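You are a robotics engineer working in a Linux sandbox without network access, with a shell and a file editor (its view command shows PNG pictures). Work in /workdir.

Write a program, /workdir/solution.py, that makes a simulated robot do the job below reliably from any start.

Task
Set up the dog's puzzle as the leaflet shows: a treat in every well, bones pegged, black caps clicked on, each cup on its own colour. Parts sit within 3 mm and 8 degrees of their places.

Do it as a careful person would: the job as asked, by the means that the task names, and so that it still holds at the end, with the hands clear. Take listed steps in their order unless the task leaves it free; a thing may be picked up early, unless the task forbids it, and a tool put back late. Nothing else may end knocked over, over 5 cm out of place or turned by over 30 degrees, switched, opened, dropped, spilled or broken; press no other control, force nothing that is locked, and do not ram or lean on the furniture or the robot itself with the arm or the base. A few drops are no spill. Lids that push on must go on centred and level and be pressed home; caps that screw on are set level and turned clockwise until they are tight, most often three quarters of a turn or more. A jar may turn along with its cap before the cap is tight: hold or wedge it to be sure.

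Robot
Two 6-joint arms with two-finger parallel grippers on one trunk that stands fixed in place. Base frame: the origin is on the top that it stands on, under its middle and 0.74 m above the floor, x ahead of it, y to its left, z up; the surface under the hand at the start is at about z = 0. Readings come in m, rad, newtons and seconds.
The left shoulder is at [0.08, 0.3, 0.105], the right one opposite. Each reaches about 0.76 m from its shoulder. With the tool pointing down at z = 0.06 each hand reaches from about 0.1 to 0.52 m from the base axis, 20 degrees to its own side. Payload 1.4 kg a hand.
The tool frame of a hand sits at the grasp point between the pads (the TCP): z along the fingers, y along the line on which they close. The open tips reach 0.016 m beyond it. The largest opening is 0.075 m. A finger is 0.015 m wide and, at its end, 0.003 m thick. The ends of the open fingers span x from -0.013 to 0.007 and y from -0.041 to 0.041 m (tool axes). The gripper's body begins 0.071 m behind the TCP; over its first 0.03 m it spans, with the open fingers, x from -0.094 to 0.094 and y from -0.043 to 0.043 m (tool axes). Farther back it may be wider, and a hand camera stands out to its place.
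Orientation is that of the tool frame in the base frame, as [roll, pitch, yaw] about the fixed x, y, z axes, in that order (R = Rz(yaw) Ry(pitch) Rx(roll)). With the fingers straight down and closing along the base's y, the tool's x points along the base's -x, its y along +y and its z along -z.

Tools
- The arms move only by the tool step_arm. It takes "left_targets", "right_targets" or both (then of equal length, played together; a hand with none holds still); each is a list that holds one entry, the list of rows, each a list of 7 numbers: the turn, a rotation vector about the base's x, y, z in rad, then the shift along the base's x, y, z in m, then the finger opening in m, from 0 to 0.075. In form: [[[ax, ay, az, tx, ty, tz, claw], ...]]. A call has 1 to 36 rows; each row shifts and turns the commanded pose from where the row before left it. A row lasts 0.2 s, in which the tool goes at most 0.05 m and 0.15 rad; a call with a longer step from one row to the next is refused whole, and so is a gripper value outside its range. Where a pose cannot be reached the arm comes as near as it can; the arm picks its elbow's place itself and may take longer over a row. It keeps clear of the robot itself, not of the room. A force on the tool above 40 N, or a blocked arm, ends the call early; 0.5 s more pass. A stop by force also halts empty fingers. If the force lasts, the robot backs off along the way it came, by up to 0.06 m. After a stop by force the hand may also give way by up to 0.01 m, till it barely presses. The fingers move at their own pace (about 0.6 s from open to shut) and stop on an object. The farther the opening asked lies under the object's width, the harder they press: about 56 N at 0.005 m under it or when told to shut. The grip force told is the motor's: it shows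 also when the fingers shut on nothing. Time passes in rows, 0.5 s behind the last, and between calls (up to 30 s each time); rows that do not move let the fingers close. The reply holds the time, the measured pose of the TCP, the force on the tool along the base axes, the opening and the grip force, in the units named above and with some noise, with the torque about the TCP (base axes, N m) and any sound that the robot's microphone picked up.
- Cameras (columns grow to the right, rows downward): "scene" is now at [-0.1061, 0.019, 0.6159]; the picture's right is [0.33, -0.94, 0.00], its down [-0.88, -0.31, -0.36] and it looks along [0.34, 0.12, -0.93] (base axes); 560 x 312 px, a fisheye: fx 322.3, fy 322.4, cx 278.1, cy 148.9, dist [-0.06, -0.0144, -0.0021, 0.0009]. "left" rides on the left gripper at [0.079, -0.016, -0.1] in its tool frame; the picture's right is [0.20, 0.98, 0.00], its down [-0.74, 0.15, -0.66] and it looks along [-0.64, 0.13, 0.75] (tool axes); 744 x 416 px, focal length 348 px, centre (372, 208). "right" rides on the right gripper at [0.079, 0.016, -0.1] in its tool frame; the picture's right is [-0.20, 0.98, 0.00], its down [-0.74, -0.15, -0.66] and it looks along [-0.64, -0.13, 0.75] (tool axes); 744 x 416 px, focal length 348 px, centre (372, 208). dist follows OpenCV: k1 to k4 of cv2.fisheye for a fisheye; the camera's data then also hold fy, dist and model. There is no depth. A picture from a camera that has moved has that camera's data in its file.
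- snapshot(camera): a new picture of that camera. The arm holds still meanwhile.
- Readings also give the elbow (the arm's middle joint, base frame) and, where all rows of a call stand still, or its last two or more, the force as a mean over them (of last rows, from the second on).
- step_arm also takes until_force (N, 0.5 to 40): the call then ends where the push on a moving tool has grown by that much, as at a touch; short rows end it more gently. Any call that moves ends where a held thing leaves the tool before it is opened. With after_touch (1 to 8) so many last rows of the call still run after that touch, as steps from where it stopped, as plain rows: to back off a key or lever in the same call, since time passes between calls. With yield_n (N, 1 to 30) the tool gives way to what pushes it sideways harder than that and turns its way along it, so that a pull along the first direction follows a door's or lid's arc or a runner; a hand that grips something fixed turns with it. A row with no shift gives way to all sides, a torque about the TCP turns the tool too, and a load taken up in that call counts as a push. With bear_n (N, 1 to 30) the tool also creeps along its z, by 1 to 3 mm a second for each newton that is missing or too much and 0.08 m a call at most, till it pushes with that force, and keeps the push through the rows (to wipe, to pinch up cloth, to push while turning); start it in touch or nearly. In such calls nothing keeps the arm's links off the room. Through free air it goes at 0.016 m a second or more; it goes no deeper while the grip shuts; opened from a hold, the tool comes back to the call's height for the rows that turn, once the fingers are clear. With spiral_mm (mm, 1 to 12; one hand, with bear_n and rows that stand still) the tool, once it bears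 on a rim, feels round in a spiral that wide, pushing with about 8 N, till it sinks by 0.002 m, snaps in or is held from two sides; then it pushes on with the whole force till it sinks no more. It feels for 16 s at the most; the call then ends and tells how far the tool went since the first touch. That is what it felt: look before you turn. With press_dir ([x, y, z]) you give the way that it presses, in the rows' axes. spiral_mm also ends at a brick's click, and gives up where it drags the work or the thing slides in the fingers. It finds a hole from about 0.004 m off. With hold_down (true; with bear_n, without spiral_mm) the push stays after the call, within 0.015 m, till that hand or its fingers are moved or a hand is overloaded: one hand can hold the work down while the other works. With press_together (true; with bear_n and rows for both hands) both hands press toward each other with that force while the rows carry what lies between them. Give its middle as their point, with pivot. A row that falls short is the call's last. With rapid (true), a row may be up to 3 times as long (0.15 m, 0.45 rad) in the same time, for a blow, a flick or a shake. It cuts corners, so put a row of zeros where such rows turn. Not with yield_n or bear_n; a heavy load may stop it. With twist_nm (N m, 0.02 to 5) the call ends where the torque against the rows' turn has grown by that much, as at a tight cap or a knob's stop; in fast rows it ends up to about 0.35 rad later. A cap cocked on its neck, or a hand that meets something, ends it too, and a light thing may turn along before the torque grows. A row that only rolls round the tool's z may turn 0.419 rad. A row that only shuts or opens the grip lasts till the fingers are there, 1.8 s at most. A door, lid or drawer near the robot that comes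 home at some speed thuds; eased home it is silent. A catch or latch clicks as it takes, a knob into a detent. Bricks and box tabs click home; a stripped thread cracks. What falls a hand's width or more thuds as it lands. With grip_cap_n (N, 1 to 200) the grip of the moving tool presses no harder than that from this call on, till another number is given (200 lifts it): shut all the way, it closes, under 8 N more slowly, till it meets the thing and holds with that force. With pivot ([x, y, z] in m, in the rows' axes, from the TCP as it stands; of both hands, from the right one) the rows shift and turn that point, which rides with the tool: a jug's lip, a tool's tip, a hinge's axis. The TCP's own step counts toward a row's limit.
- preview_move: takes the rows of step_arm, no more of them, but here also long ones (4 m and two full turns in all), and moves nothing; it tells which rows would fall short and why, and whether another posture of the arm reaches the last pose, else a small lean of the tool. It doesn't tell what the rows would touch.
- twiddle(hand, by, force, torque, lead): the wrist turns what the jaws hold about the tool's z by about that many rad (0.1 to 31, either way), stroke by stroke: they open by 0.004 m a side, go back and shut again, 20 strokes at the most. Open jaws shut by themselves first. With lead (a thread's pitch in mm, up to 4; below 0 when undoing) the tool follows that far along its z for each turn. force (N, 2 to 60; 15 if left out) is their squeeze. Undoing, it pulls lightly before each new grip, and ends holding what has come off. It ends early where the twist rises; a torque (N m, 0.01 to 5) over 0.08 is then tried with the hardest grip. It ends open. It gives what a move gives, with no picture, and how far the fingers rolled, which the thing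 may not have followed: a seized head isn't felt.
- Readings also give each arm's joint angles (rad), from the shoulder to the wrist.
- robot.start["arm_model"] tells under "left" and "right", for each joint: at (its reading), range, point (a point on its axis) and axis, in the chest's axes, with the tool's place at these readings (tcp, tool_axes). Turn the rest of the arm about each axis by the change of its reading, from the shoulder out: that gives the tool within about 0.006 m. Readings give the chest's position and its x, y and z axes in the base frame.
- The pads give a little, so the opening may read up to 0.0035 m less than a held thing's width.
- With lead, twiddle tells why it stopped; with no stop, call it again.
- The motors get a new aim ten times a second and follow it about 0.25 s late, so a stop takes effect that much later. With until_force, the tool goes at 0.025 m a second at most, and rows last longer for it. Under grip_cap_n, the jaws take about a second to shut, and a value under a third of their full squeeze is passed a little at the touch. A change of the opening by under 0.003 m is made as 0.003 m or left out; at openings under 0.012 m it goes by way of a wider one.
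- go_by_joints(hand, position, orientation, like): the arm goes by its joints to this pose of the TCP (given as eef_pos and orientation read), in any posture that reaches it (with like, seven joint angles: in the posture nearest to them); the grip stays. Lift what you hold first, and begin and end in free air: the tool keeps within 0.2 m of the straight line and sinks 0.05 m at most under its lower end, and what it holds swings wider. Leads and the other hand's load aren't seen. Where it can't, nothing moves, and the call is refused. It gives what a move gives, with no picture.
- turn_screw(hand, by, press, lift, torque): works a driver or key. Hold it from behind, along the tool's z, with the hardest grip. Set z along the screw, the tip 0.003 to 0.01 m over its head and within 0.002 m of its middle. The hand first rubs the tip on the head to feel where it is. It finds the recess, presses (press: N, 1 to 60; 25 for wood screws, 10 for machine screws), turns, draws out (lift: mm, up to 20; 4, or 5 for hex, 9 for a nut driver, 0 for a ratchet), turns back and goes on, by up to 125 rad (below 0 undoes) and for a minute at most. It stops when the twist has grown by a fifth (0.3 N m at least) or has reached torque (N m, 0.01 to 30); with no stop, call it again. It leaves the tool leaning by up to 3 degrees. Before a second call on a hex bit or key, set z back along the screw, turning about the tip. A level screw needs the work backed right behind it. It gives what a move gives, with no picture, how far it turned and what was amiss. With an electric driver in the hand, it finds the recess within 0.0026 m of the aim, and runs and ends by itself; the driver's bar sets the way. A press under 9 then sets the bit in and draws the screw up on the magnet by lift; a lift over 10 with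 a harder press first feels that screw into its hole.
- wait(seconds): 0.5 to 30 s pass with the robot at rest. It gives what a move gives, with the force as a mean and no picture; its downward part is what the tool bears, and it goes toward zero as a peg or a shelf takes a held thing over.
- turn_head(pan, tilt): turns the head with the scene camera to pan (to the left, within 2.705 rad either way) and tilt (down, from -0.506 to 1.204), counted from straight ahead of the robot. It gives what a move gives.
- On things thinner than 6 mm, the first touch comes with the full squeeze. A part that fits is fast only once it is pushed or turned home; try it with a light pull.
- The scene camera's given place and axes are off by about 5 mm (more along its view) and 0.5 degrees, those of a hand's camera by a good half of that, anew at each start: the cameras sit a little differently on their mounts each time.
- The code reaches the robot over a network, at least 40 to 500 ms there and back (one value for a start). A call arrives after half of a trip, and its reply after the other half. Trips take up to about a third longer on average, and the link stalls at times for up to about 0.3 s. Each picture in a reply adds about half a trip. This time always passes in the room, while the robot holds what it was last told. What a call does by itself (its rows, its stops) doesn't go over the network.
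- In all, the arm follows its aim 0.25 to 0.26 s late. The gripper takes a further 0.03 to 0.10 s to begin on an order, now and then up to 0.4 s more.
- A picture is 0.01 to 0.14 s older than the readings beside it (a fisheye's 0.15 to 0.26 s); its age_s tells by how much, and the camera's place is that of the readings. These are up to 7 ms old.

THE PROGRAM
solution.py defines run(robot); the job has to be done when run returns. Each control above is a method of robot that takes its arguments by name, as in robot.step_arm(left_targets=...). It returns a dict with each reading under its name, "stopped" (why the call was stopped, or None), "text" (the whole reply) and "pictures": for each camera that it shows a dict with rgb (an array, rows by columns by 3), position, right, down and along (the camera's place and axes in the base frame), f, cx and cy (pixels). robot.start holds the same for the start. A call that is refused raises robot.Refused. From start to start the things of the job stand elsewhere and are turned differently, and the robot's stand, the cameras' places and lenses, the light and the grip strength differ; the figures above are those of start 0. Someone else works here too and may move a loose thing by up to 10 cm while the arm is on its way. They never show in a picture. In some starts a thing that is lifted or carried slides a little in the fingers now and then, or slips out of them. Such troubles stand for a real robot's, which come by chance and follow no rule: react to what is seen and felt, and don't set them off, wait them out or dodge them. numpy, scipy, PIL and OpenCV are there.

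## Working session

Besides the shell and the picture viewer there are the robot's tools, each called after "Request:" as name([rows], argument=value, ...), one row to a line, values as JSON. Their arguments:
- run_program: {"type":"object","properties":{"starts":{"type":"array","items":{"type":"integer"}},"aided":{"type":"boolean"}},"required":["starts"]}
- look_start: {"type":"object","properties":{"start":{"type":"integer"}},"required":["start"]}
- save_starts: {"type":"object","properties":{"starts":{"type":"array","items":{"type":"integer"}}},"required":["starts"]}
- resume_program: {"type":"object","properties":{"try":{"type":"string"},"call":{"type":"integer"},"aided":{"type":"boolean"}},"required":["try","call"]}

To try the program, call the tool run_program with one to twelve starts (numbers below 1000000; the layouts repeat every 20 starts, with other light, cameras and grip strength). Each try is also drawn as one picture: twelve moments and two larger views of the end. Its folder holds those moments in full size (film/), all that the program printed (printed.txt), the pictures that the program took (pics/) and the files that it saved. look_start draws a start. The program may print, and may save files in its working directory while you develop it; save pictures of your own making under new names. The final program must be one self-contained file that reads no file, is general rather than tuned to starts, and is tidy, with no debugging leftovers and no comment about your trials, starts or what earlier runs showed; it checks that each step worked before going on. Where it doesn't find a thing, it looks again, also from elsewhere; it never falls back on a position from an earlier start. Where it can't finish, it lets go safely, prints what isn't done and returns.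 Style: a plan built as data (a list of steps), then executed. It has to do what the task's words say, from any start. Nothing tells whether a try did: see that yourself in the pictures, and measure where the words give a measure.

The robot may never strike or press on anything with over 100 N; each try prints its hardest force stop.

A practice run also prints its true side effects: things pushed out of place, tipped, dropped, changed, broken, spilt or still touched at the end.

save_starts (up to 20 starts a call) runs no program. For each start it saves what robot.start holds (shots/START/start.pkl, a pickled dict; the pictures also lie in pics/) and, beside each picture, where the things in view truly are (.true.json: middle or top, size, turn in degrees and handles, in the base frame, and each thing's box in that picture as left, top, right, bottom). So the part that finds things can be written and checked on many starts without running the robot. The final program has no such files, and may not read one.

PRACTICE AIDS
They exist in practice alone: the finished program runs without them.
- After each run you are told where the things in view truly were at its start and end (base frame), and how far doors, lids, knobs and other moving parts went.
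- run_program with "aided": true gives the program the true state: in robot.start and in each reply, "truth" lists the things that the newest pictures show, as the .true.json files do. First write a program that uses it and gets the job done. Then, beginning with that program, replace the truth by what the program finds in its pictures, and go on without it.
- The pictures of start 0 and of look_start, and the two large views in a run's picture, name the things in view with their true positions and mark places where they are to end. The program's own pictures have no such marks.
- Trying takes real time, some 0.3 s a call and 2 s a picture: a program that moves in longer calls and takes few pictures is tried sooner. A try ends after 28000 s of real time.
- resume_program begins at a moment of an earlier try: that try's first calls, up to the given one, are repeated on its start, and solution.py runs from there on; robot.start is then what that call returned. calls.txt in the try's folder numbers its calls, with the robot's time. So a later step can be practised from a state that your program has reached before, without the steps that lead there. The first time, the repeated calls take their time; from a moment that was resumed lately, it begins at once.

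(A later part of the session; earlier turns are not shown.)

Request:
run_program(starts=[1,3,5,6,9,10,11,13,14,15,18,19], aided=true)

```text
start 1: the program ran to its end; ended at 1440 s after 531 calls; force stops 0; side effects: none; picture: runs/020_start1/film.png
truly, at the start (base frame, m): marrow treat middle [0.272, 0.202, 0.018], turned 80.0 degrees; marrow treat middle [0.246, 0.373, 0.012], turned -16.0 degrees; marrow treat middle [0.125, 0.119, 0.009], turned 20.0 degrees; marrow treat middle [0.246, 0.25, 0.018], turned 0.0 degrees; marrow treat middle [0.52, 0.268, 0.011], turned -90.0 degrees; marrow treat middle [0.427, 0.313, 0.018], turned -116.0 degrees; marrow treat middle [0.354, 0.351, 0.018], turned 59.0 degrees; marrow treat middle [0.293, 0.144, 0.018], turned -90.0 degrees; green puzzle cup middle [0.46, 0.075, 0.03], turned -13.0 degrees; red puzzle cup middle [0.49, 0.198, 0.03], turned 5.0 degrees; yellow puzzle cup middle [0.425, 0.162, 0.03], turned 13.0 degrees; purple puzzle cup middle [0.368, 0.276, 0.03], turned 162.0 degrees; bone paddle middle [0.497, -0.361, 0.021], turned -170.0 degrees; lock peg middle [0.448, -0.151, 0.028], turned -158.0 degrees; bone paddle middle [0.37, -0.28, 0.021], turned -90.0 degrees; lock peg middle [0.44, -0.253, 0.028], turned -167.0 degrees
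truly, at the end (base frame, m): marrow treat middle [0.254, 0.003, 0.027], turned -151.0 degrees; marrow treat middle [0.254, 0.071, 0.027], turned -56.0 degrees; marrow treat middle [0.254, -0.063, 0.027], turned -46.0 degrees; marrow treat middle [0.256, -0.131, 0.027], turned -118.0 degrees; green puzzle cup middle [0.46, 0.075, 0.03], turned -13.0 degrees; red puzzle cup middle [0.49, 0.198, 0.03], turned 5.0 degrees; yellow puzzle cup middle [0.425, 0.162, 0.03], turned 12.0 degrees; purple puzzle cup middle [0.368, 0.276, 0.03], turned 161.0 degrees; bone paddle middle [0.348, -0.097, 0.051], turned -90.0 degrees; lock peg middle [0.326, 0.038, 0.046], turned -170.0 degrees; bone paddle middle [0.347, 0.039, 0.051], turned -90.0 degrees; lock peg middle [0.362, -0.218, 0.028], turned -3.0 degrees; black post cap middle [0.358, 0.038, 0.073], turned 101.0 degrees; black post cap middle [0.358, -0.098, 0.073], turned -80.0 degrees
treat 7: a pose is out of the left arm's reach
treat 8: the treat is not on its seat
cap 2: the right arm stopped: stopped in row 3 (right hand): the held thing left the tool; the commanded pose is now the measured one
peg 1: a pose is out of the right arm's reach
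peg 2: a pose is out of the right arm's reach
peg 2: a pose is out of the right arm's reach
peg 2: no arm can move the peg
peg 2: the peg is not where it was seen
peg 2: no arm can move the peg
Not done: peg 2, purple cup, yellow cup, red cup, green cup
calls 531 cpu 119 MB 212

start 3: the program ran to its end; ended at 1303 s after 495 calls; force stops 0; side effects: none; picture: runs/020_start3/film.png
truly, at the start (base frame, m): marrow treat middle [0.263, 0.205, 0.018], turned 177.0 degrees; marrow treat middle [0.264, 0.243, 0.018], turned -3.0 degrees; marrow treat middle [0.199, 0.188, 0.018], turned -173.0 degrees; marrow treat middle [0.129, 0.159, 0.009], turned -48.0 degrees; marrow treat middle [0.446, 0.322, 0.018], turned 179.0 degrees; marrow treat middle [0.289, 0.288, 0.018], turned 170.0 degrees; marrow treat middle [0.313, 0.33, 0.018], turned -144.0 degrees; marrow treat middle [0.293, 0.144, 0.018], turned -90.0 degrees; green puzzle cup middle [0.486, -0.122, 0.03], turned -6.0 degrees; red puzzle cup middle [0.45, 0.245, 0.03], turned -54.0 degrees; yellow puzzle cup middle [0.474, 0.072, 0.03], turned 120.0 degrees; purple puzzle cup middle [0.372, 0.195, 0.03], turned 131.0 degrees; bone paddle middle [0.408, -0.247, 0.021], turned 155.0 degrees; lock peg middle [0.422, -0.111, 0.028], turned -136.0 degrees; bone paddle middle [0.343, -0.384, 0.021], turned -48.0 degrees; lock peg middle [0.305, -0.29, 0.028], turned -90.0 degrees
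truly, at the end (base frame, m): marrow treat middle [0.358, 0.072, 0.027], turned 165.0 degrees; marrow treat middle [0.358, -0.061, 0.027], turned -18.0 degrees; marrow treat middle [0.253, -0.132, 0.027], turned 152.0 degrees; marrow treat middle [0.36, 0.002, 0.027], turned 98.0 degrees; marrow treat middle [0.253, -0.063, 0.027], turned 86.0 degrees; marrow treat middle [0.252, 0.005, 0.027], turned 146.0 degrees; marrow treat middle [0.253, 0.072, 0.027], turned 164.0 degrees; green puzzle cup middle [0.486, -0.122, 0.03], turned -6.0 degrees; red puzzle cup middle [0.45, 0.245, 0.03], turned -54.0 degrees; yellow puzzle cup middle [0.474, 0.072, 0.03], turned 120.0 degrees; purple puzzle cup middle [0.372, 0.195, 0.03], turned 131.0 degrees; bone paddle middle [0.347, -0.098, 0.051], turned -90.0 degrees; lock peg middle [0.326, 0.039, 0.046], turned -159.0 degrees; bone paddle middle [0.347, 0.039, 0.051], turned -90.0 degrees; lock peg middle [0.42, -0.228, 0.028], turned -67.0 degrees; black post cap middle [0.358, 0.038, 0.073], turned -147.0 degrees
peg 2: a pose is out of the right arm's reach
peg 2: the peg doesn't go in
peg 2: no arm can move the peg
peg 2: the peg is not where it was seen
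peg 2: no arm can move the peg
peg 2: no arm can move the peg
peg 2: no arm can move the peg
peg 2: no arm can move the peg
peg 2: no arm can move the peg
Not done: peg 2, purple cup, yellow cup, red cup, green cup
calls 495 cpu 122 MB 200

start 5: the program ran to its end; ended at 728 s after 231 calls; force stops 0; side effects: none; picture: runs/020_start5/film.png
truly, at the start (base frame, m): marrow treat middle [0.273, 0.221, 0.018], turned -72.0 degrees; marrow treat middle [0.231, 0.372, 0.013], turned -10.0 degrees; marrow treat middle [0.124, 0.15, 0.009], turned -71.0 degrees; marrow treat middle [0.275, 0.275, 0.018], turned 162.0 degrees; marrow treat middle [0.412, 0.289, 0.018], turned -46.0 degrees; marrow treat middle [0.402, 0.372, 0.013], turned -74.0 degrees; marrow treat middle [0.521, 0.211, 0.011], turned -88.0 degrees; marrow treat middle [0.445, 0.354, 0.018], turned 103.0 degrees; green puzzle cup middle [0.376, 0.189, 0.03], turned 157.0 degrees; red puzzle cup middle [0.35, 0.28, 0.03], turned 102.0 degrees; yellow puzzle cup middle [0.456, 0.105, 0.03], turned 147.0 degrees; purple puzzle cup middle [0.512, 0.273, 0.027], turned -85.0 degrees; bone paddle middle [0.483, -0.348, 0.021], turned 72.0 degrees; lock peg middle [0.455, 0.01, 0.028], turned -150.0 degrees; bone paddle middle [0.37, -0.28, 0.021], turned -90.0 degrees; lock peg middle [0.388, -0.365, 0.028], turned -79.0 degrees
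truly, at the end (base frame, m): marrow treat middle [0.231, 0.372, 0.013], turned -10.0 degrees; marrow treat middle [0.521, 0.211, 0.011], turned -88.0 degrees; green puzzle cup middle [0.262, 0.195, 0.03], turned 110.0 degrees; red puzzle cup middle [0.35, 0.28, 0.03], turned 102.0 degrees; yellow puzzle cup middle [0.456, 0.105, 0.03], turned 147.0 degrees; purple puzzle cup middle [0.512, 0.273, 0.027], turned -85.0 degrees; bone paddle middle [0.483, -0.348, 0.021], turned 72.0 degrees; lock peg middle [0.455, 0.01, 0.028], turned -150.0 degrees; bone paddle middle [0.37, -0.28, 0.021], turned -90.0 degrees; lock peg middle [0.388, -0.365, 0.028], turned -79.0 degrees; black post cap middle [0.129, -0.173, 0.009], turned 76.0 degrees; black post cap middle [0.17, -0.266, 0.014], turned 113.0 degrees
treat 6: the treat is not on its seat
treat 7: the treat is not where it was seen
treat 7: no arm can move the treat
treat 7: no arm can move the treat
treat 7: no arm can move the treat
treat 7: no arm can move the treat
treat 7: no arm can move the treat
treat 7: no arm can move the treat
treat 7: no arm can move the treat
Not done: treat 7, treat 8, bone 1, bone 2, cap 1, cap 2, peg 1, peg 2, purple cup, yellow cup, red cup, green cup
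calls 231 cpu 132 MB 206

start 6: the program ran to its end; ended at 3801 s after 1032 calls; force stops 0; side effects: none; picture: runs/020_start6/film.png
truly, at the start (base frame, m): marrow treat middle [0.239, 0.615, 0.018], turned -90.0 degrees; marrow treat middle [0.231, 0.448, 0.018], turned -90.0 degrees; marrow treat middle [0.383, 0.681, 0.011], turned -173.0 degrees; marrow treat middle [0.446, 0.679, 0.011], turned 0.0 degrees; marrow treat middle [0.319, 0.515, 0.018], turned 156.0 degrees; marrow treat middle [0.293, 0.444, 0.018], turned -90.0 degrees; green puzzle cup middle [0.442, 0.422, 0.03], turned 113.0 degrees; red puzzle cup middle [0.41, 0.552, 0.03], turned 158.0 degrees; yellow puzzle cup middle [0.455, 0.283, 0.03], turned 52.0 degrees; purple puzzle cup middle [0.487, 0.585, 0.03], turned -114.0 degrees; bone paddle middle [0.392, 0.034, 0.021], turned 4.0 degrees; lock peg middle [0.437, 0.139, 0.028], turned 174.0 degrees; bone paddle middle [0.344, -0.089, 0.021], turned 80.0 degrees; lock peg middle [0.284, 0.08, 0.028], turned 65.0 degrees; black post cap middle [0.118, 0.104, 0.009], turned 102.0 degrees; black post cap middle [0.087, 0.046, 0.009], turned -178.0 degrees
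truly, at the end (base frame, m): green puzzle cup middle [0.442, 0.422, 0.03], turned 113.0 degrees; red puzzle cup middle [0.342, 0.488, 0.03], turned 152.0 degrees; yellow puzzle cup middle [0.455, 0.283, 0.03], turned 52.0 degrees; purple puzzle cup middle [0.487, 0.585, 0.03], turned -114.0 degrees; bone paddle middle [0.348, 0.338, 0.051], turned -90.0 degrees; lock peg middle [0.437, 0.139, 0.028], turned 174.0 degrees; bone paddle middle [0.344, -0.089, 0.021], turned 80.0 degrees; lock peg middle [0.284, 0.08, 0.028], turned 65.0 degrees; black post cap middle [0.118, 0.104, 0.009], turned 102.0 degrees; black post cap middle [0.087, 0.046, 0.009], turned -178.0 degrees
treat 6: the treat is not on its seat
bone 2: no bone is to be seen
bone 2: no bone is to be seen
bone 2: no bone is to be seen
bone 2: no bone is to be seen
bone 2: no bone is to be seen
bone 2: no bone is to be seen
bone 2: no bone is to be seen
bone 2: no bone is to be seen
Not done: bone 2, cap 1, cap 2, peg 1, peg 2, purple cup, yellow cup, red cup, green cup
calls 1032 cpu 582 MB 330

start 9: the program ran to its end; ended at 1539 s after 554 calls; force stops 0; side effects: none; picture: runs/020_start9/film.png
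truly, at the start (base frame, m): marrow treat middle [0.277, 0.375, 0.011], turned 0.0 degrees; marrow treat middle [0.232, 0.301, 0.018], turned 118.0 degrees; marrow treat middle [0.205, 0.189, 0.018], turned -25.0 degrees; marrow treat middle [0.184, 0.108, 0.018], turned -107.0 degrees; marrow treat middle [0.371, 0.305, 0.018], turned -134.0 degrees; marrow treat middle [0.292, 0.261, 0.018], turned -90.0 degrees; marrow treat middle [0.341, 0.255, 0.018], turned 29.0 degrees; marrow treat middle [0.335, 0.358, 0.018], turned 9.0 degrees; green puzzle cup middle [0.483, 0.108, 0.03], turned 23.0 degrees; red puzzle cup middle [0.464, 0.223, 0.03], turned 115.0 degrees; yellow puzzle cup middle [0.319, 0.159, 0.03], turned 123.0 degrees; purple puzzle cup middle [0.441, 0.307, 0.03], turned -4.0 degrees; bone paddle middle [0.455, -0.28, 0.021], turned -90.0 degrees; lock peg middle [0.476, 0.02, 0.028], turned -62.0 degrees; bone paddle middle [0.37, -0.28, 0.021], turned -90.0 degrees; lock peg middle [0.291, -0.372, 0.028], turned 26.0 degrees
truly, at the end (base frame, m): green puzzle cup middle [0.254, 0.071, 0.06], turned -11.0 degrees; red puzzle cup middle [0.254, 0.004, 0.06], turned 76.0 degrees; yellow puzzle cup middle [0.254, -0.063, 0.06], turned -91.0 degrees; purple puzzle cup middle [0.254, -0.132, 0.06], turned -68.0 degrees; bone paddle middle [0.348, -0.097, 0.051], turned -90.0 degrees; lock peg middle [0.326, -0.097, 0.046], turned -39.0 degrees; bone paddle middle [0.347, 0.038, 0.051], turned -91.0 degrees; lock peg middle [0.326, 0.038, 0.046], turned 49.0 degrees; black post cap middle [0.358, 0.038, 0.073], turned 175.0 degrees; black post cap middle [0.358, -0.098, 0.073], turned -43.0 degrees
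treat 6: the treat is not where it was seen
treat 8: the board is not where it was seen
yellow cup: the yellow cup is not on its seat
yellow cup: the yellow cup is not where it was seen
yellow cup: the yellow cup is not where it was seen
yellow cup: the yellow cup is not where it was seen
calls 554 cpu 128 MB 231

start 10: the program ran to its end; ended at 1119 s after 442 calls; force stops 0; side effects: none; picture: runs/020_start10/film.png
truly, at the start (base frame, m): marrow treat middle [0.169, -0.024, 0.013], turned -7.0 degrees; marrow treat middle [0.159, -0.089, 0.011], turned 94.0 degrees; marrow treat middle [0.259, 0.158, 0.018], turned 21.0 degrees; marrow treat middle [0.262, 0.036, 0.018], turned 174.0 degrees; marrow treat middle [0.302, 0.158, 0.018], turned -127.0 degrees; marrow treat middle [0.387, 0.114, 0.018], turned -104.0 degrees; marrow treat middle [0.298, 0.005, 0.018], turned -90.0 degrees; marrow treat middle [0.293, -0.056, 0.018], turned -90.0 degrees; green puzzle cup middle [0.45, -0.069, 0.03], turned -91.0 degrees; red puzzle cup middle [0.324, 0.058, 0.03], turned 89.0 degrees; yellow puzzle cup middle [0.353, -0.042, 0.03], turned 111.0 degrees; purple puzzle cup middle [0.419, 0.045, 0.03], turned -40.0 degrees; bone paddle middle [0.455, -0.48, 0.021], turned -90.0 degrees; lock peg middle [0.437, -0.35, 0.028], turned -43.0 degrees; bone paddle middle [0.37, -0.48, 0.021], turned -90.0 degrees; black post cap middle [0.093, -0.461, 0.009], turned -156.0 degrees
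truly, at the end (base frame, m): marrow treat middle [0.256, -0.127, 0.027], turned -132.0 degrees; marrow treat middle [0.254, -0.265, 0.027], turned -77.0 degrees; green puzzle cup middle [0.45, -0.069, 0.03], turned -91.0 degrees; red puzzle cup middle [0.324, 0.058, 0.03], turned 89.0 degrees; yellow puzzle cup middle [0.353, -0.042, 0.03], turned 111.0 degrees; purple puzzle cup middle [0.419, 0.045, 0.03], turned -40.0 degrees; bone paddle middle [0.348, -0.162, 0.051], turned -90.0 degrees; lock peg middle [0.441, -0.257, 0.028], turned -48.0 degrees; bone paddle middle [0.348, -0.298, 0.051], turned -90.0 degrees; lock peg middle [0.352, -0.584, 0.028], turned 57.0 degrees; black post cap middle [0.358, -0.162, 0.073], turned 35.0 degrees; black post cap middle [0.358, -0.298, 0.073], turned -44.0 degrees
peg 1: a pose is out of the right arm's reach
peg 1: a pose is out of the right arm's reach
peg 1: a pose is out of the right arm's reach
peg 1: a pose is out of the right arm's reach
peg 1: a pose is out of the right arm's reach
peg 1: a pose is out of the right arm's reach
peg 1: a pose is out of the right arm's reach
peg 1: a pose is out of the right arm's reach
peg 1: a pose is out of the right arm's reach
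Not done: peg 1, peg 2, purple cup, yellow cup, red cup, green cup
calls 442 cpu 90 MB 199

start 11: the program ran to its end; ended at 1245 s after 471 calls; force stops 0; side effects: none; picture: runs/020_start11/film.png
truly, at the start (base frame, m): marrow treat middle [0.266, -0.028, 0.018], turned -170.0 degrees; marrow treat middle [0.181, -0.009, 0.018], turned 125.0 degrees; marrow treat middle [0.095, -0.081, 0.009], turned -147.0 degrees; marrow treat middle [0.148, -0.061, 0.009], turned -170.0 degrees; marrow treat middle [0.4, -0.01, 0.018], turned -117.0 degrees; marrow treat middle [0.415, 0.175, 0.011], turned -1.0 degrees; marrow treat middle [0.345, 0.121, 0.018], turned 135.0 degrees; marrow treat middle [0.285, 0.124, 0.018], turned 24.0 degrees; green puzzle cup middle [0.438, -0.334, 0.03], turned -12.0 degrees; red puzzle cup middle [0.402, 0.11, 0.03], turned -4.0 degrees; yellow puzzle cup middle [0.453, -0.252, 0.03], turned 71.0 degrees; purple puzzle cup middle [0.514, 0.066, 0.027], turned 21.0 degrees; bone paddle middle [0.455, -0.48, 0.021], turned -90.0 degrees; lock peg middle [0.305, -0.43, 0.028], turned -90.0 degrees; bone paddle middle [0.37, -0.48, 0.021], turned -90.0 degrees; lock peg middle [0.387, -0.588, 0.028], turned -42.0 degrees
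truly, at the end (base frame, m): marrow treat middle [0.358, -0.199, 0.027], turned 101.0 degrees; marrow treat middle [0.254, -0.129, 0.027], turned 18.0 degrees; green puzzle cup middle [0.438, -0.334, 0.03], turned -13.0 degrees; red puzzle cup middle [0.402, 0.11, 0.03], turned -4.0 degrees; yellow puzzle cup middle [0.453, -0.252, 0.03], turned 71.0 degrees; purple puzzle cup middle [0.514, 0.066, 0.027], turned 21.0 degrees; bone paddle middle [0.348, -0.162, 0.051], turned -90.0 degrees; lock peg middle [0.211, -0.021, 0.028], turned 36.0 degrees; bone paddle middle [0.348, -0.298, 0.051], turned -90.0 degrees; lock peg middle [0.387, -0.588, 0.028], turned -42.0 degrees; black post cap middle [0.358, -0.162, 0.073], turned -112.0 degrees; black post cap middle [0.358, -0.298, 0.073], turned 108.0 degrees; red tape gun middle [0.119, 0.677, 0.029], turned 5.0 degrees; address label middle [0.185, 0.53, 0.075], turned -90.0 degrees
treat 8: the board is not where it was seen
cap 2: the cap is not where it was seen
peg 1: a pose is out of the right arm's reach
peg 1: a pose is out of the right arm's reach
peg 1: a pose is out of the right arm's reach
peg 1: a pose is out of the right arm's reach
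peg 1: a pose is out of the right arm's reach
peg 1: a pose is out of the right arm's reach
peg 1: a pose is out of the right arm's reach
Not done: peg 1, peg 2, purple cup, yellow cup, red cup, green cup
calls 471 cpu 107 MB 204

start 13: the program ran to its end; ended at 1377 s after 512 calls; force stops 1, the hardest at 43 N; side effects: none; picture: runs/020_start13/film.png
truly, at the start (base frame, m): marrow treat middle [0.183, 0.131, 0.011], turned -2.0 degrees; marrow treat middle [0.16, -0.114, 0.018], turned 168.0 degrees; marrow treat middle [0.218, 0.066, 0.018], turned 42.0 degrees; marrow treat middle [0.077, -0.124, 0.009], turned 88.0 degrees; marrow treat middle [0.467, -0.035, 0.011], turned 89.0 degrees; marrow treat middle [0.3, -0.055, 0.018], turned -75.0 degrees; marrow treat middle [0.248, -0.075, 0.018], turned -33.0 degrees; marrow treat middle [0.35, -0.056, 0.018], turned -148.0 degrees; green puzzle cup middle [0.421, -0.165, 0.03], turned 113.0 degrees; red puzzle cup middle [0.448, 0.077, 0.03], turned -26.0 degrees; yellow puzzle cup middle [0.398, -0.335, 0.03], turned 49.0 degrees; purple puzzle cup middle [0.349, 0.079, 0.03], turned 13.0 degrees; bone paddle middle [0.436, -0.621, 0.021], turned -86.0 degrees; lock peg middle [0.389, -0.273, 0.028], turned 166.0 degrees; bone paddle middle [0.32, -0.53, 0.021], turned -90.0 degrees; lock peg middle [0.253, -0.572, 0.028], turned -115.0 degrees
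truly, at the end (base frame, m): green puzzle cup middle [0.204, -0.177, 0.06], turned 149.0 degrees; red puzzle cup middle [0.205, -0.246, 0.06], turned -72.0 degrees; yellow puzzle cup middle [0.204, -0.315, 0.06], turned 2.0 degrees; purple puzzle cup middle [0.205, -0.381, 0.06], turned -17.0 degrees; bone paddle middle [0.298, -0.348, 0.051], turned -90.0 degrees; lock peg middle [0.276, -0.212, 0.046], turned 149.0 degrees; bone paddle middle [0.298, -0.211, 0.051], turned -91.0 degrees; lock peg middle [0.277, -0.348, 0.046], turned -70.0 degrees; black post cap middle [0.308, -0.348, 0.073], turned 52.0 degrees; black post cap middle [0.308, -0.212, 0.073], turned 79.0 degrees; brown carton back bottom flap middle [-0.046, 0.835, 0.011], turned to 0.0 degrees (shut 90.0, open 0.0); red tape gun middle [0.069, 0.627, 0.029], turned 5.0 degrees; address label middle [0.135, 0.48, 0.075], turned -90.0 degrees
truly, parts that move: brown carton back bottom flap turns from 90 (shut) to 0 (open) degrees: 0 at the start, 0 to 0 on the way, 0 at the end; brown carton back wall turns from 90 (shut) to 0 (open) degrees: 178 at the start, 178 to 178 on the way, 178 at the end
treat 7: the left arm stopped: stopped in row 7 (left hand): the force on the tool passed its limit at 43 N (the readings are from after the stop); the commanded pose is now the measured one
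treat 7: the looks at the treat don't agree
peg 1: a pose is out of the right arm's reach
peg 2: a pose is out of the right arm's reach
yellow cup: the yellow cup is not on its seat
calls 512 cpu 118 MB 208

start 14: the program ran to its end; ended at 610 s after 209 calls; force stops 0; side effects: none; picture: runs/020_start14/film.png
truly, at the start (base frame, m): marrow treat middle [0.114, 0.222, 0.011], turned 97.0 degrees; marrow treat middle [0.217, 0.193, 0.018], turned 155.0 degrees; marrow treat middle [0.132, 0.162, 0.018], turned -12.0 degrees; marrow treat middle [0.433, 0.398, 0.018], turned -143.0 degrees; marrow treat middle [0.383, 0.277, 0.018], turned 24.0 degrees; marrow treat middle [0.269, 0.275, 0.018], turned -52.0 degrees; green puzzle cup middle [0.409, 0.161, 0.03], turned -64.0 degrees; red puzzle cup middle [0.325, 0.31, 0.03], turned -90.0 degrees; yellow puzzle cup middle [0.428, -0.056, 0.03], turned 12.0 degrees; purple puzzle cup middle [0.305, 0.375, 0.03], turned 161.0 degrees; bone paddle middle [0.424, -0.215, 0.021], turned -81.0 degrees; lock peg middle [0.427, 0.039, 0.028], turned 71.0 degrees; bone paddle middle [0.293, -0.332, 0.021], turned 61.0 degrees; lock peg middle [0.356, -0.23, 0.028], turned 172.0 degrees; black post cap middle [0.056, -0.156, 0.009], turned -141.0 degrees; black post cap middle [0.191, -0.339, 0.018], turned 89.0 degrees
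truly, at the end (base frame, m): marrow treat middle [0.114, 0.222, 0.011], turned 97.0 degrees; marrow treat middle [0.307, 0.051, 0.027], turned 121.0 degrees; marrow treat middle [0.204, -0.082, 0.027], turned 22.0 degrees; marrow treat middle [0.433, 0.398, 0.018], turned -142.0 degrees; marrow treat middle [0.309, -0.012, 0.027], turned -60.0 degrees; marrow treat middle [0.307, 0.124, 0.027], turned 154.0 degrees; marrow treat middle [0.205, -0.015, 0.027], turned 166.0 degrees; green puzzle cup middle [0.409, 0.161, 0.03], turned -64.0 degrees; red puzzle cup middle [0.325, 0.31, 0.03], turned -90.0 degrees; yellow puzzle cup middle [0.428, -0.056, 0.03], turned 12.0 degrees; purple puzzle cup middle [0.305, 0.375, 0.03], turned 161.0 degrees; bone paddle middle [0.424, -0.215, 0.021], turned -81.0 degrees; lock peg middle [0.427, 0.039, 0.028], turned 71.0 degrees; bone paddle middle [0.293, -0.332, 0.021], turned 61.0 degrees; lock peg middle [0.356, -0.23, 0.028], turned 172.0 degrees; black post cap middle [0.056, -0.156, 0.009], turned -141.0 degrees
treat 6: no arm can move the treat
treat 6: the board is not where it was seen
treat 7: the treat is not where it was seen
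treat 7: no arm can move the treat
treat 7: no arm can move the treat
treat 7: no arm can move the treat
treat 7: no arm can move the treat
treat 7: no arm can move the treat
treat 7: no arm can move the treat
Not done: treat 7, treat 8, bone 1, bone 2, cap 1, cap 2, peg 1, peg 2, purple cup, yellow cup, red cup, green cup
calls 209 cpu 93 MB 205

start 15: the program ran to its end; ended at 1447 s after 426 calls; force stops 0; side effects: none; picture: runs/020_start15/film.png
truly, at the start (base frame, m): marrow treat middle [0.209, 0.1, 0.018], turned 8.0 degrees; marrow treat middle [0.114, -0.132, 0.011], turned -91.0 degrees; marrow treat middle [0.026, -0.113, 0.009], turned -7.0 degrees; marrow treat middle [0.19, 0.008, 0.018], turned -103.0 degrees; marrow treat middle [0.294, 0.098, 0.018], turned -89.0 degrees; marrow treat middle [0.275, -0.027, 0.018], turned -57.0 degrees; marrow treat middle [0.352, 0.126, 0.011], turned -3.0 degrees; marrow treat middle [0.246, 0.084, 0.018], turned 180.0 degrees; green puzzle cup middle [0.35, -0.067, 0.03], turned -46.0 degrees; red puzzle cup middle [0.325, 0.032, 0.03], turned 97.0 degrees; yellow puzzle cup middle [0.425, -0.283, 0.03], turned -38.0 degrees; purple puzzle cup middle [0.398, 0.054, 0.03], turned -45.0 degrees; bone paddle middle [0.435, -0.619, 0.021], turned 170.0 degrees; lock peg middle [0.37, -0.452, 0.028], turned 27.0 degrees; bone paddle middle [0.268, -0.626, 0.021], turned 92.0 degrees; lock peg middle [0.342, -0.583, 0.028], turned 58.0 degrees
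truly, at the end (base frame, m): marrow treat middle [0.307, -0.313, 0.027], turned -125.0 degrees; marrow treat middle [0.308, -0.177, 0.027], turned -73.0 degrees; marrow treat middle [0.309, -0.249, 0.027], turned -150.0 degrees; marrow treat middle [0.204, -0.178, 0.027], turned 31.0 degrees; green puzzle cup middle [0.35, -0.067, 0.03], turned -46.0 degrees; red puzzle cup middle [0.325, 0.032, 0.03], turned 96.0 degrees; yellow puzzle cup middle [0.425, -0.283, 0.03], turned -38.0 degrees; purple puzzle cup middle [0.398, 0.054, 0.03], turned -45.0 degrees; bone paddle middle [0.298, -0.348, 0.051], turned -90.0 degrees; lock peg middle [0.37, -0.452, 0.028], turned 27.0 degrees; bone paddle middle [0.298, -0.212, 0.051], turned -90.0 degrees; lock peg middle [0.342, -0.583, 0.028], turned 58.0 degrees; black post cap middle [0.308, -0.212, 0.073], turned -14.0 degrees; brown carton right bottom flap middle [-0.042, 0.8, 0.005], turned to -0.0 degrees (shut 90.0, open 0.0); red tape gun middle [0.069, 0.627, 0.029], turned 5.0 degrees; brown carton back bottom flap middle [-0.046, 0.835, 0.011], turned to 0.0 degrees (shut 90.0, open 0.0)
truly, parts that move: brown carton right bottom flap turns from 90 (shut) to 0 (open) degrees: -0 at the start, -0 to -0 on the way, -0 at the end; brown carton back bottom flap turns from 90 (shut) to 0 (open) degrees: 0 at the start, 0 to 0 on the way, 0 at the end
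treat 8: the treat is not where it was seen
treat 8: the treat is not where it was seen
treat 8: the treat is not where it was seen
bone 2: the bone is not on its seat
cap 1: the cap is not where it was seen
cap 1: the cap is not where it was seen
cap 2: the cap is not where it was seen
cap 2: the cap is not where it was seen
cap 2: the cap is not where it was seen
Not done: cap 2, peg 1, peg 2, purple cup, yellow cup, red cup, green cup
calls 426 cpu 163 MB 257

start 18: the program ran to its end; ended at 766 s after 222 calls; force stops 0; side effects: none; picture: runs/020_start18/film.png
truly, at the start (base frame, m): marrow treat middle [0.25, 0.336, 0.018], turned -34.0 degrees; marrow treat middle [0.022, 0.128, 0.009], turned -18.0 degrees; marrow treat middle [0.183, 0.264, 0.018], turned 108.0 degrees; marrow treat middle [0.515, 0.31, 0.011], turned 91.0 degrees; marrow treat middle [0.451, 0.293, 0.018], turned -105.0 degrees; marrow treat middle [0.311, 0.352, 0.018], turned -94.0 degrees; marrow treat middle [0.467, 0.362, 0.018], turned 15.0 degrees; green puzzle cup middle [0.458, 0.207, 0.03], turned 47.0 degrees; red puzzle cup middle [0.452, 0.423, 0.03], turned 64.0 degrees; yellow puzzle cup middle [0.327, 0.259, 0.03], turned 133.0 degrees; purple puzzle cup middle [0.353, 0.453, 0.03], turned 64.0 degrees; bone paddle middle [0.455, -0.18, 0.021], turned -90.0 degrees; lock peg middle [0.448, 0.038, 0.028], turned 164.0 degrees; bone paddle middle [0.37, -0.18, 0.021], turned -90.0 degrees; lock peg middle [0.296, -0.242, 0.028], turned -134.0 degrees; black post cap middle [0.068, -0.079, 0.009], turned -26.0 degrees
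truly, at the end (base frame, m): marrow treat middle [0.359, 0.175, 0.027], turned 121.0 degrees; marrow treat middle [0.515, 0.31, 0.011], turned 91.0 degrees; green puzzle cup middle [0.462, 0.272, 0.03], turned 46.0 degrees; red puzzle cup middle [0.452, 0.423, 0.03], turned 64.0 degrees; yellow puzzle cup middle [0.327, 0.259, 0.03], turned 133.0 degrees; purple puzzle cup middle [0.353, 0.453, 0.03], turned 64.0 degrees; bone paddle middle [0.455, -0.18, 0.021], turned -90.0 degrees; lock peg middle [0.448, 0.038, 0.028], turned 164.0 degrees; bone paddle middle [0.37, -0.18, 0.021], turned -90.0 degrees; lock peg middle [0.296, -0.242, 0.028], turned -134.0 degrees; black post cap middle [0.068, -0.079, 0.009], turned -26.0 degrees; black post cap middle [0.186, -0.154, 0.018], turned -156.0 degrees
treat 8: no arm can move the treat
treat 8: no arm can move the treat
treat 8: no arm can move the treat
treat 8: no arm can move the treat
treat 8: no arm can move the treat
treat 8: no arm can move the treat
treat 8: no arm can move the treat
treat 8: no arm can move the treat
treat 8: no arm can move the treat
Not done: treat 8, bone 1, bone 2, cap 1, cap 2, peg 1, peg 2, purple cup, yellow cup, red cup, green cup
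calls 222 cpu 131 MB 210

start 19: the program ran to its end; ended at 1169 s after 440 calls; force stops 0; side effects: none; picture: runs/020_start19/film.png
truly, at the start (base frame, m): marrow treat middle [0.094, 0.041, 0.009], turned -1.0 degrees; marrow treat middle [0.24, 0.295, 0.018], turned 67.0 degrees; marrow treat middle [0.25, 0.137, 0.018], turned -43.0 degrees; marrow treat middle [0.276, 0.2, 0.018], turned -64.0 degrees; marrow treat middle [0.358, 0.177, 0.018], turned -42.0 degrees; marrow treat middle [0.311, 0.327, 0.011], turned -2.0 degrees; marrow treat middle [0.335, 0.253, 0.018], turned -85.0 degrees; marrow treat middle [0.453, 0.17, 0.018], turned 115.0 degrees; green puzzle cup middle [0.45, 0.061, 0.03], turned 102.0 degrees; red puzzle cup middle [0.401, 0.324, 0.027], turned 133.0 degrees; yellow puzzle cup middle [0.349, 0.117, 0.03], turned 52.0 degrees; purple puzzle cup middle [0.513, 0.201, 0.027], turned -3.0 degrees; bone paddle middle [0.455, -0.33, 0.021], turned -90.0 degrees; lock peg middle [0.427, -0.205, 0.028], turned 156.0 degrees; bone paddle middle [0.37, -0.33, 0.021], turned -90.0 degrees; lock peg middle [0.412, -0.434, 0.028], turned 8.0 degrees
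truly, at the end (base frame, m): marrow treat middle [0.254, -0.047, 0.027], turned -17.0 degrees; marrow treat middle [0.254, 0.022, 0.027], turned 180.0 degrees; green puzzle cup middle [0.45, 0.061, 0.03], turned 102.0 degrees; red puzzle cup middle [0.401, 0.325, 0.027], turned 133.0 degrees; yellow puzzle cup middle [0.349, 0.117, 0.03], turned 52.0 degrees; purple puzzle cup middle [0.514, 0.201, 0.027], turned -2.0 degrees; bone paddle middle [0.348, -0.012, 0.051], turned -90.0 degrees; lock peg middle [0.27, 0.095, 0.028], turned -163.0 degrees; bone paddle middle [0.348, -0.148, 0.051], turned -90.0 degrees; lock peg middle [0.412, -0.434, 0.028], turned 8.0 degrees; black post cap middle [0.358, -0.148, 0.073], turned 94.0 degrees; black post cap middle [0.358, -0.012, 0.073], turned -136.0 degrees
treat 5: the treat is not where it was seen
treat 7: the treat is not where it was seen
treat 8: the treat is not where it was seen
treat 8: the treat is not where it was seen
treat 8: the treat is not where it was seen
peg 1: a pose is out of the right arm's reach
peg 1: a pose is out of the left arm's reach
peg 1: a pose is out of the left arm's reach
peg 1: a pose is out of the left arm's reach
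Not done: peg 1, peg 2, purple cup, yellow cup, red cup, green cup
calls 440 cpu 108 MB 203
```

```bash
cd /workdir; ls; wc -l src/*.py; cat build.sh; cat lg.sh; ls runs | tail -20
```

```text
X.pkl
__pycache__
bd.py
bfit.py
build.sh
bund.py
cam.py
ck.py
core.py
cp.py
cp2.py
cr.py
cr2.py
crop.py
dev.py
dim2.py
dims.py
ds.py
ed.py
err.py
err2.py
ev.py
ev2.py
ev3.py
ffit.py
g1.py
harness.py
hb.py
hc.py
hs.py
ins.py
jd.py
k0.py
k1.py
kin.py
kv.py
kv2.py
lay.py
lay2.py
lg.sh
lk.py
mont.py
nb.py
pics
pr.py
pr2.py
rm.py
rp.py
runs
selfm.py
shots
show.py
sl.py
solution.py
src
start0
surv.py
surv2.py
sv.py
sv2.py
t.py
t10.py
t11.py
t2.py
t3.py
t4.py
t5.py
t6.py
t7.py
t8.py
t9.py
tab.py
tm.py
v
wr.py
x_close.py
x_full.py
x_gather.py
x_probe.py
x_survey.py
   195 src/a_geometry.py
   330 src/b_vision.py
   144 src/bb_shapes.py
   238 src/c_arm.py
   421 src/d_survey.py
    83 src/e_room.py
   250 src/f_moves.py
   633 src/g_job.py
  2294 total
#!/bin/bash
cd /workdir; cat $(LC_ALL=C ls src/*.py) > core.py
#!/bin/bash
# lg.sh RUN [from [to]]
awk -v a=${2:-0} -v b=${3:-99999} '{n=$1;gsub(/[\[\]]/,"",n); if(n+0>=a && n+0<=b) print}' runs/$1/log.txt | grep -v "${X:-settle\|options\|calib\|direct\|  held\|  board\|resync\|  well}" | cut -c1-${W:-170}
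019_start14
019_start15
019_start18
019_start19
019_start3
019_start5
019_start6
019_start9
020_start1
020_start10
020_start11
020_start13
020_start14
020_start15
020_start18
020_start19
020_start3
020_start5
020_start6
020_start9
```

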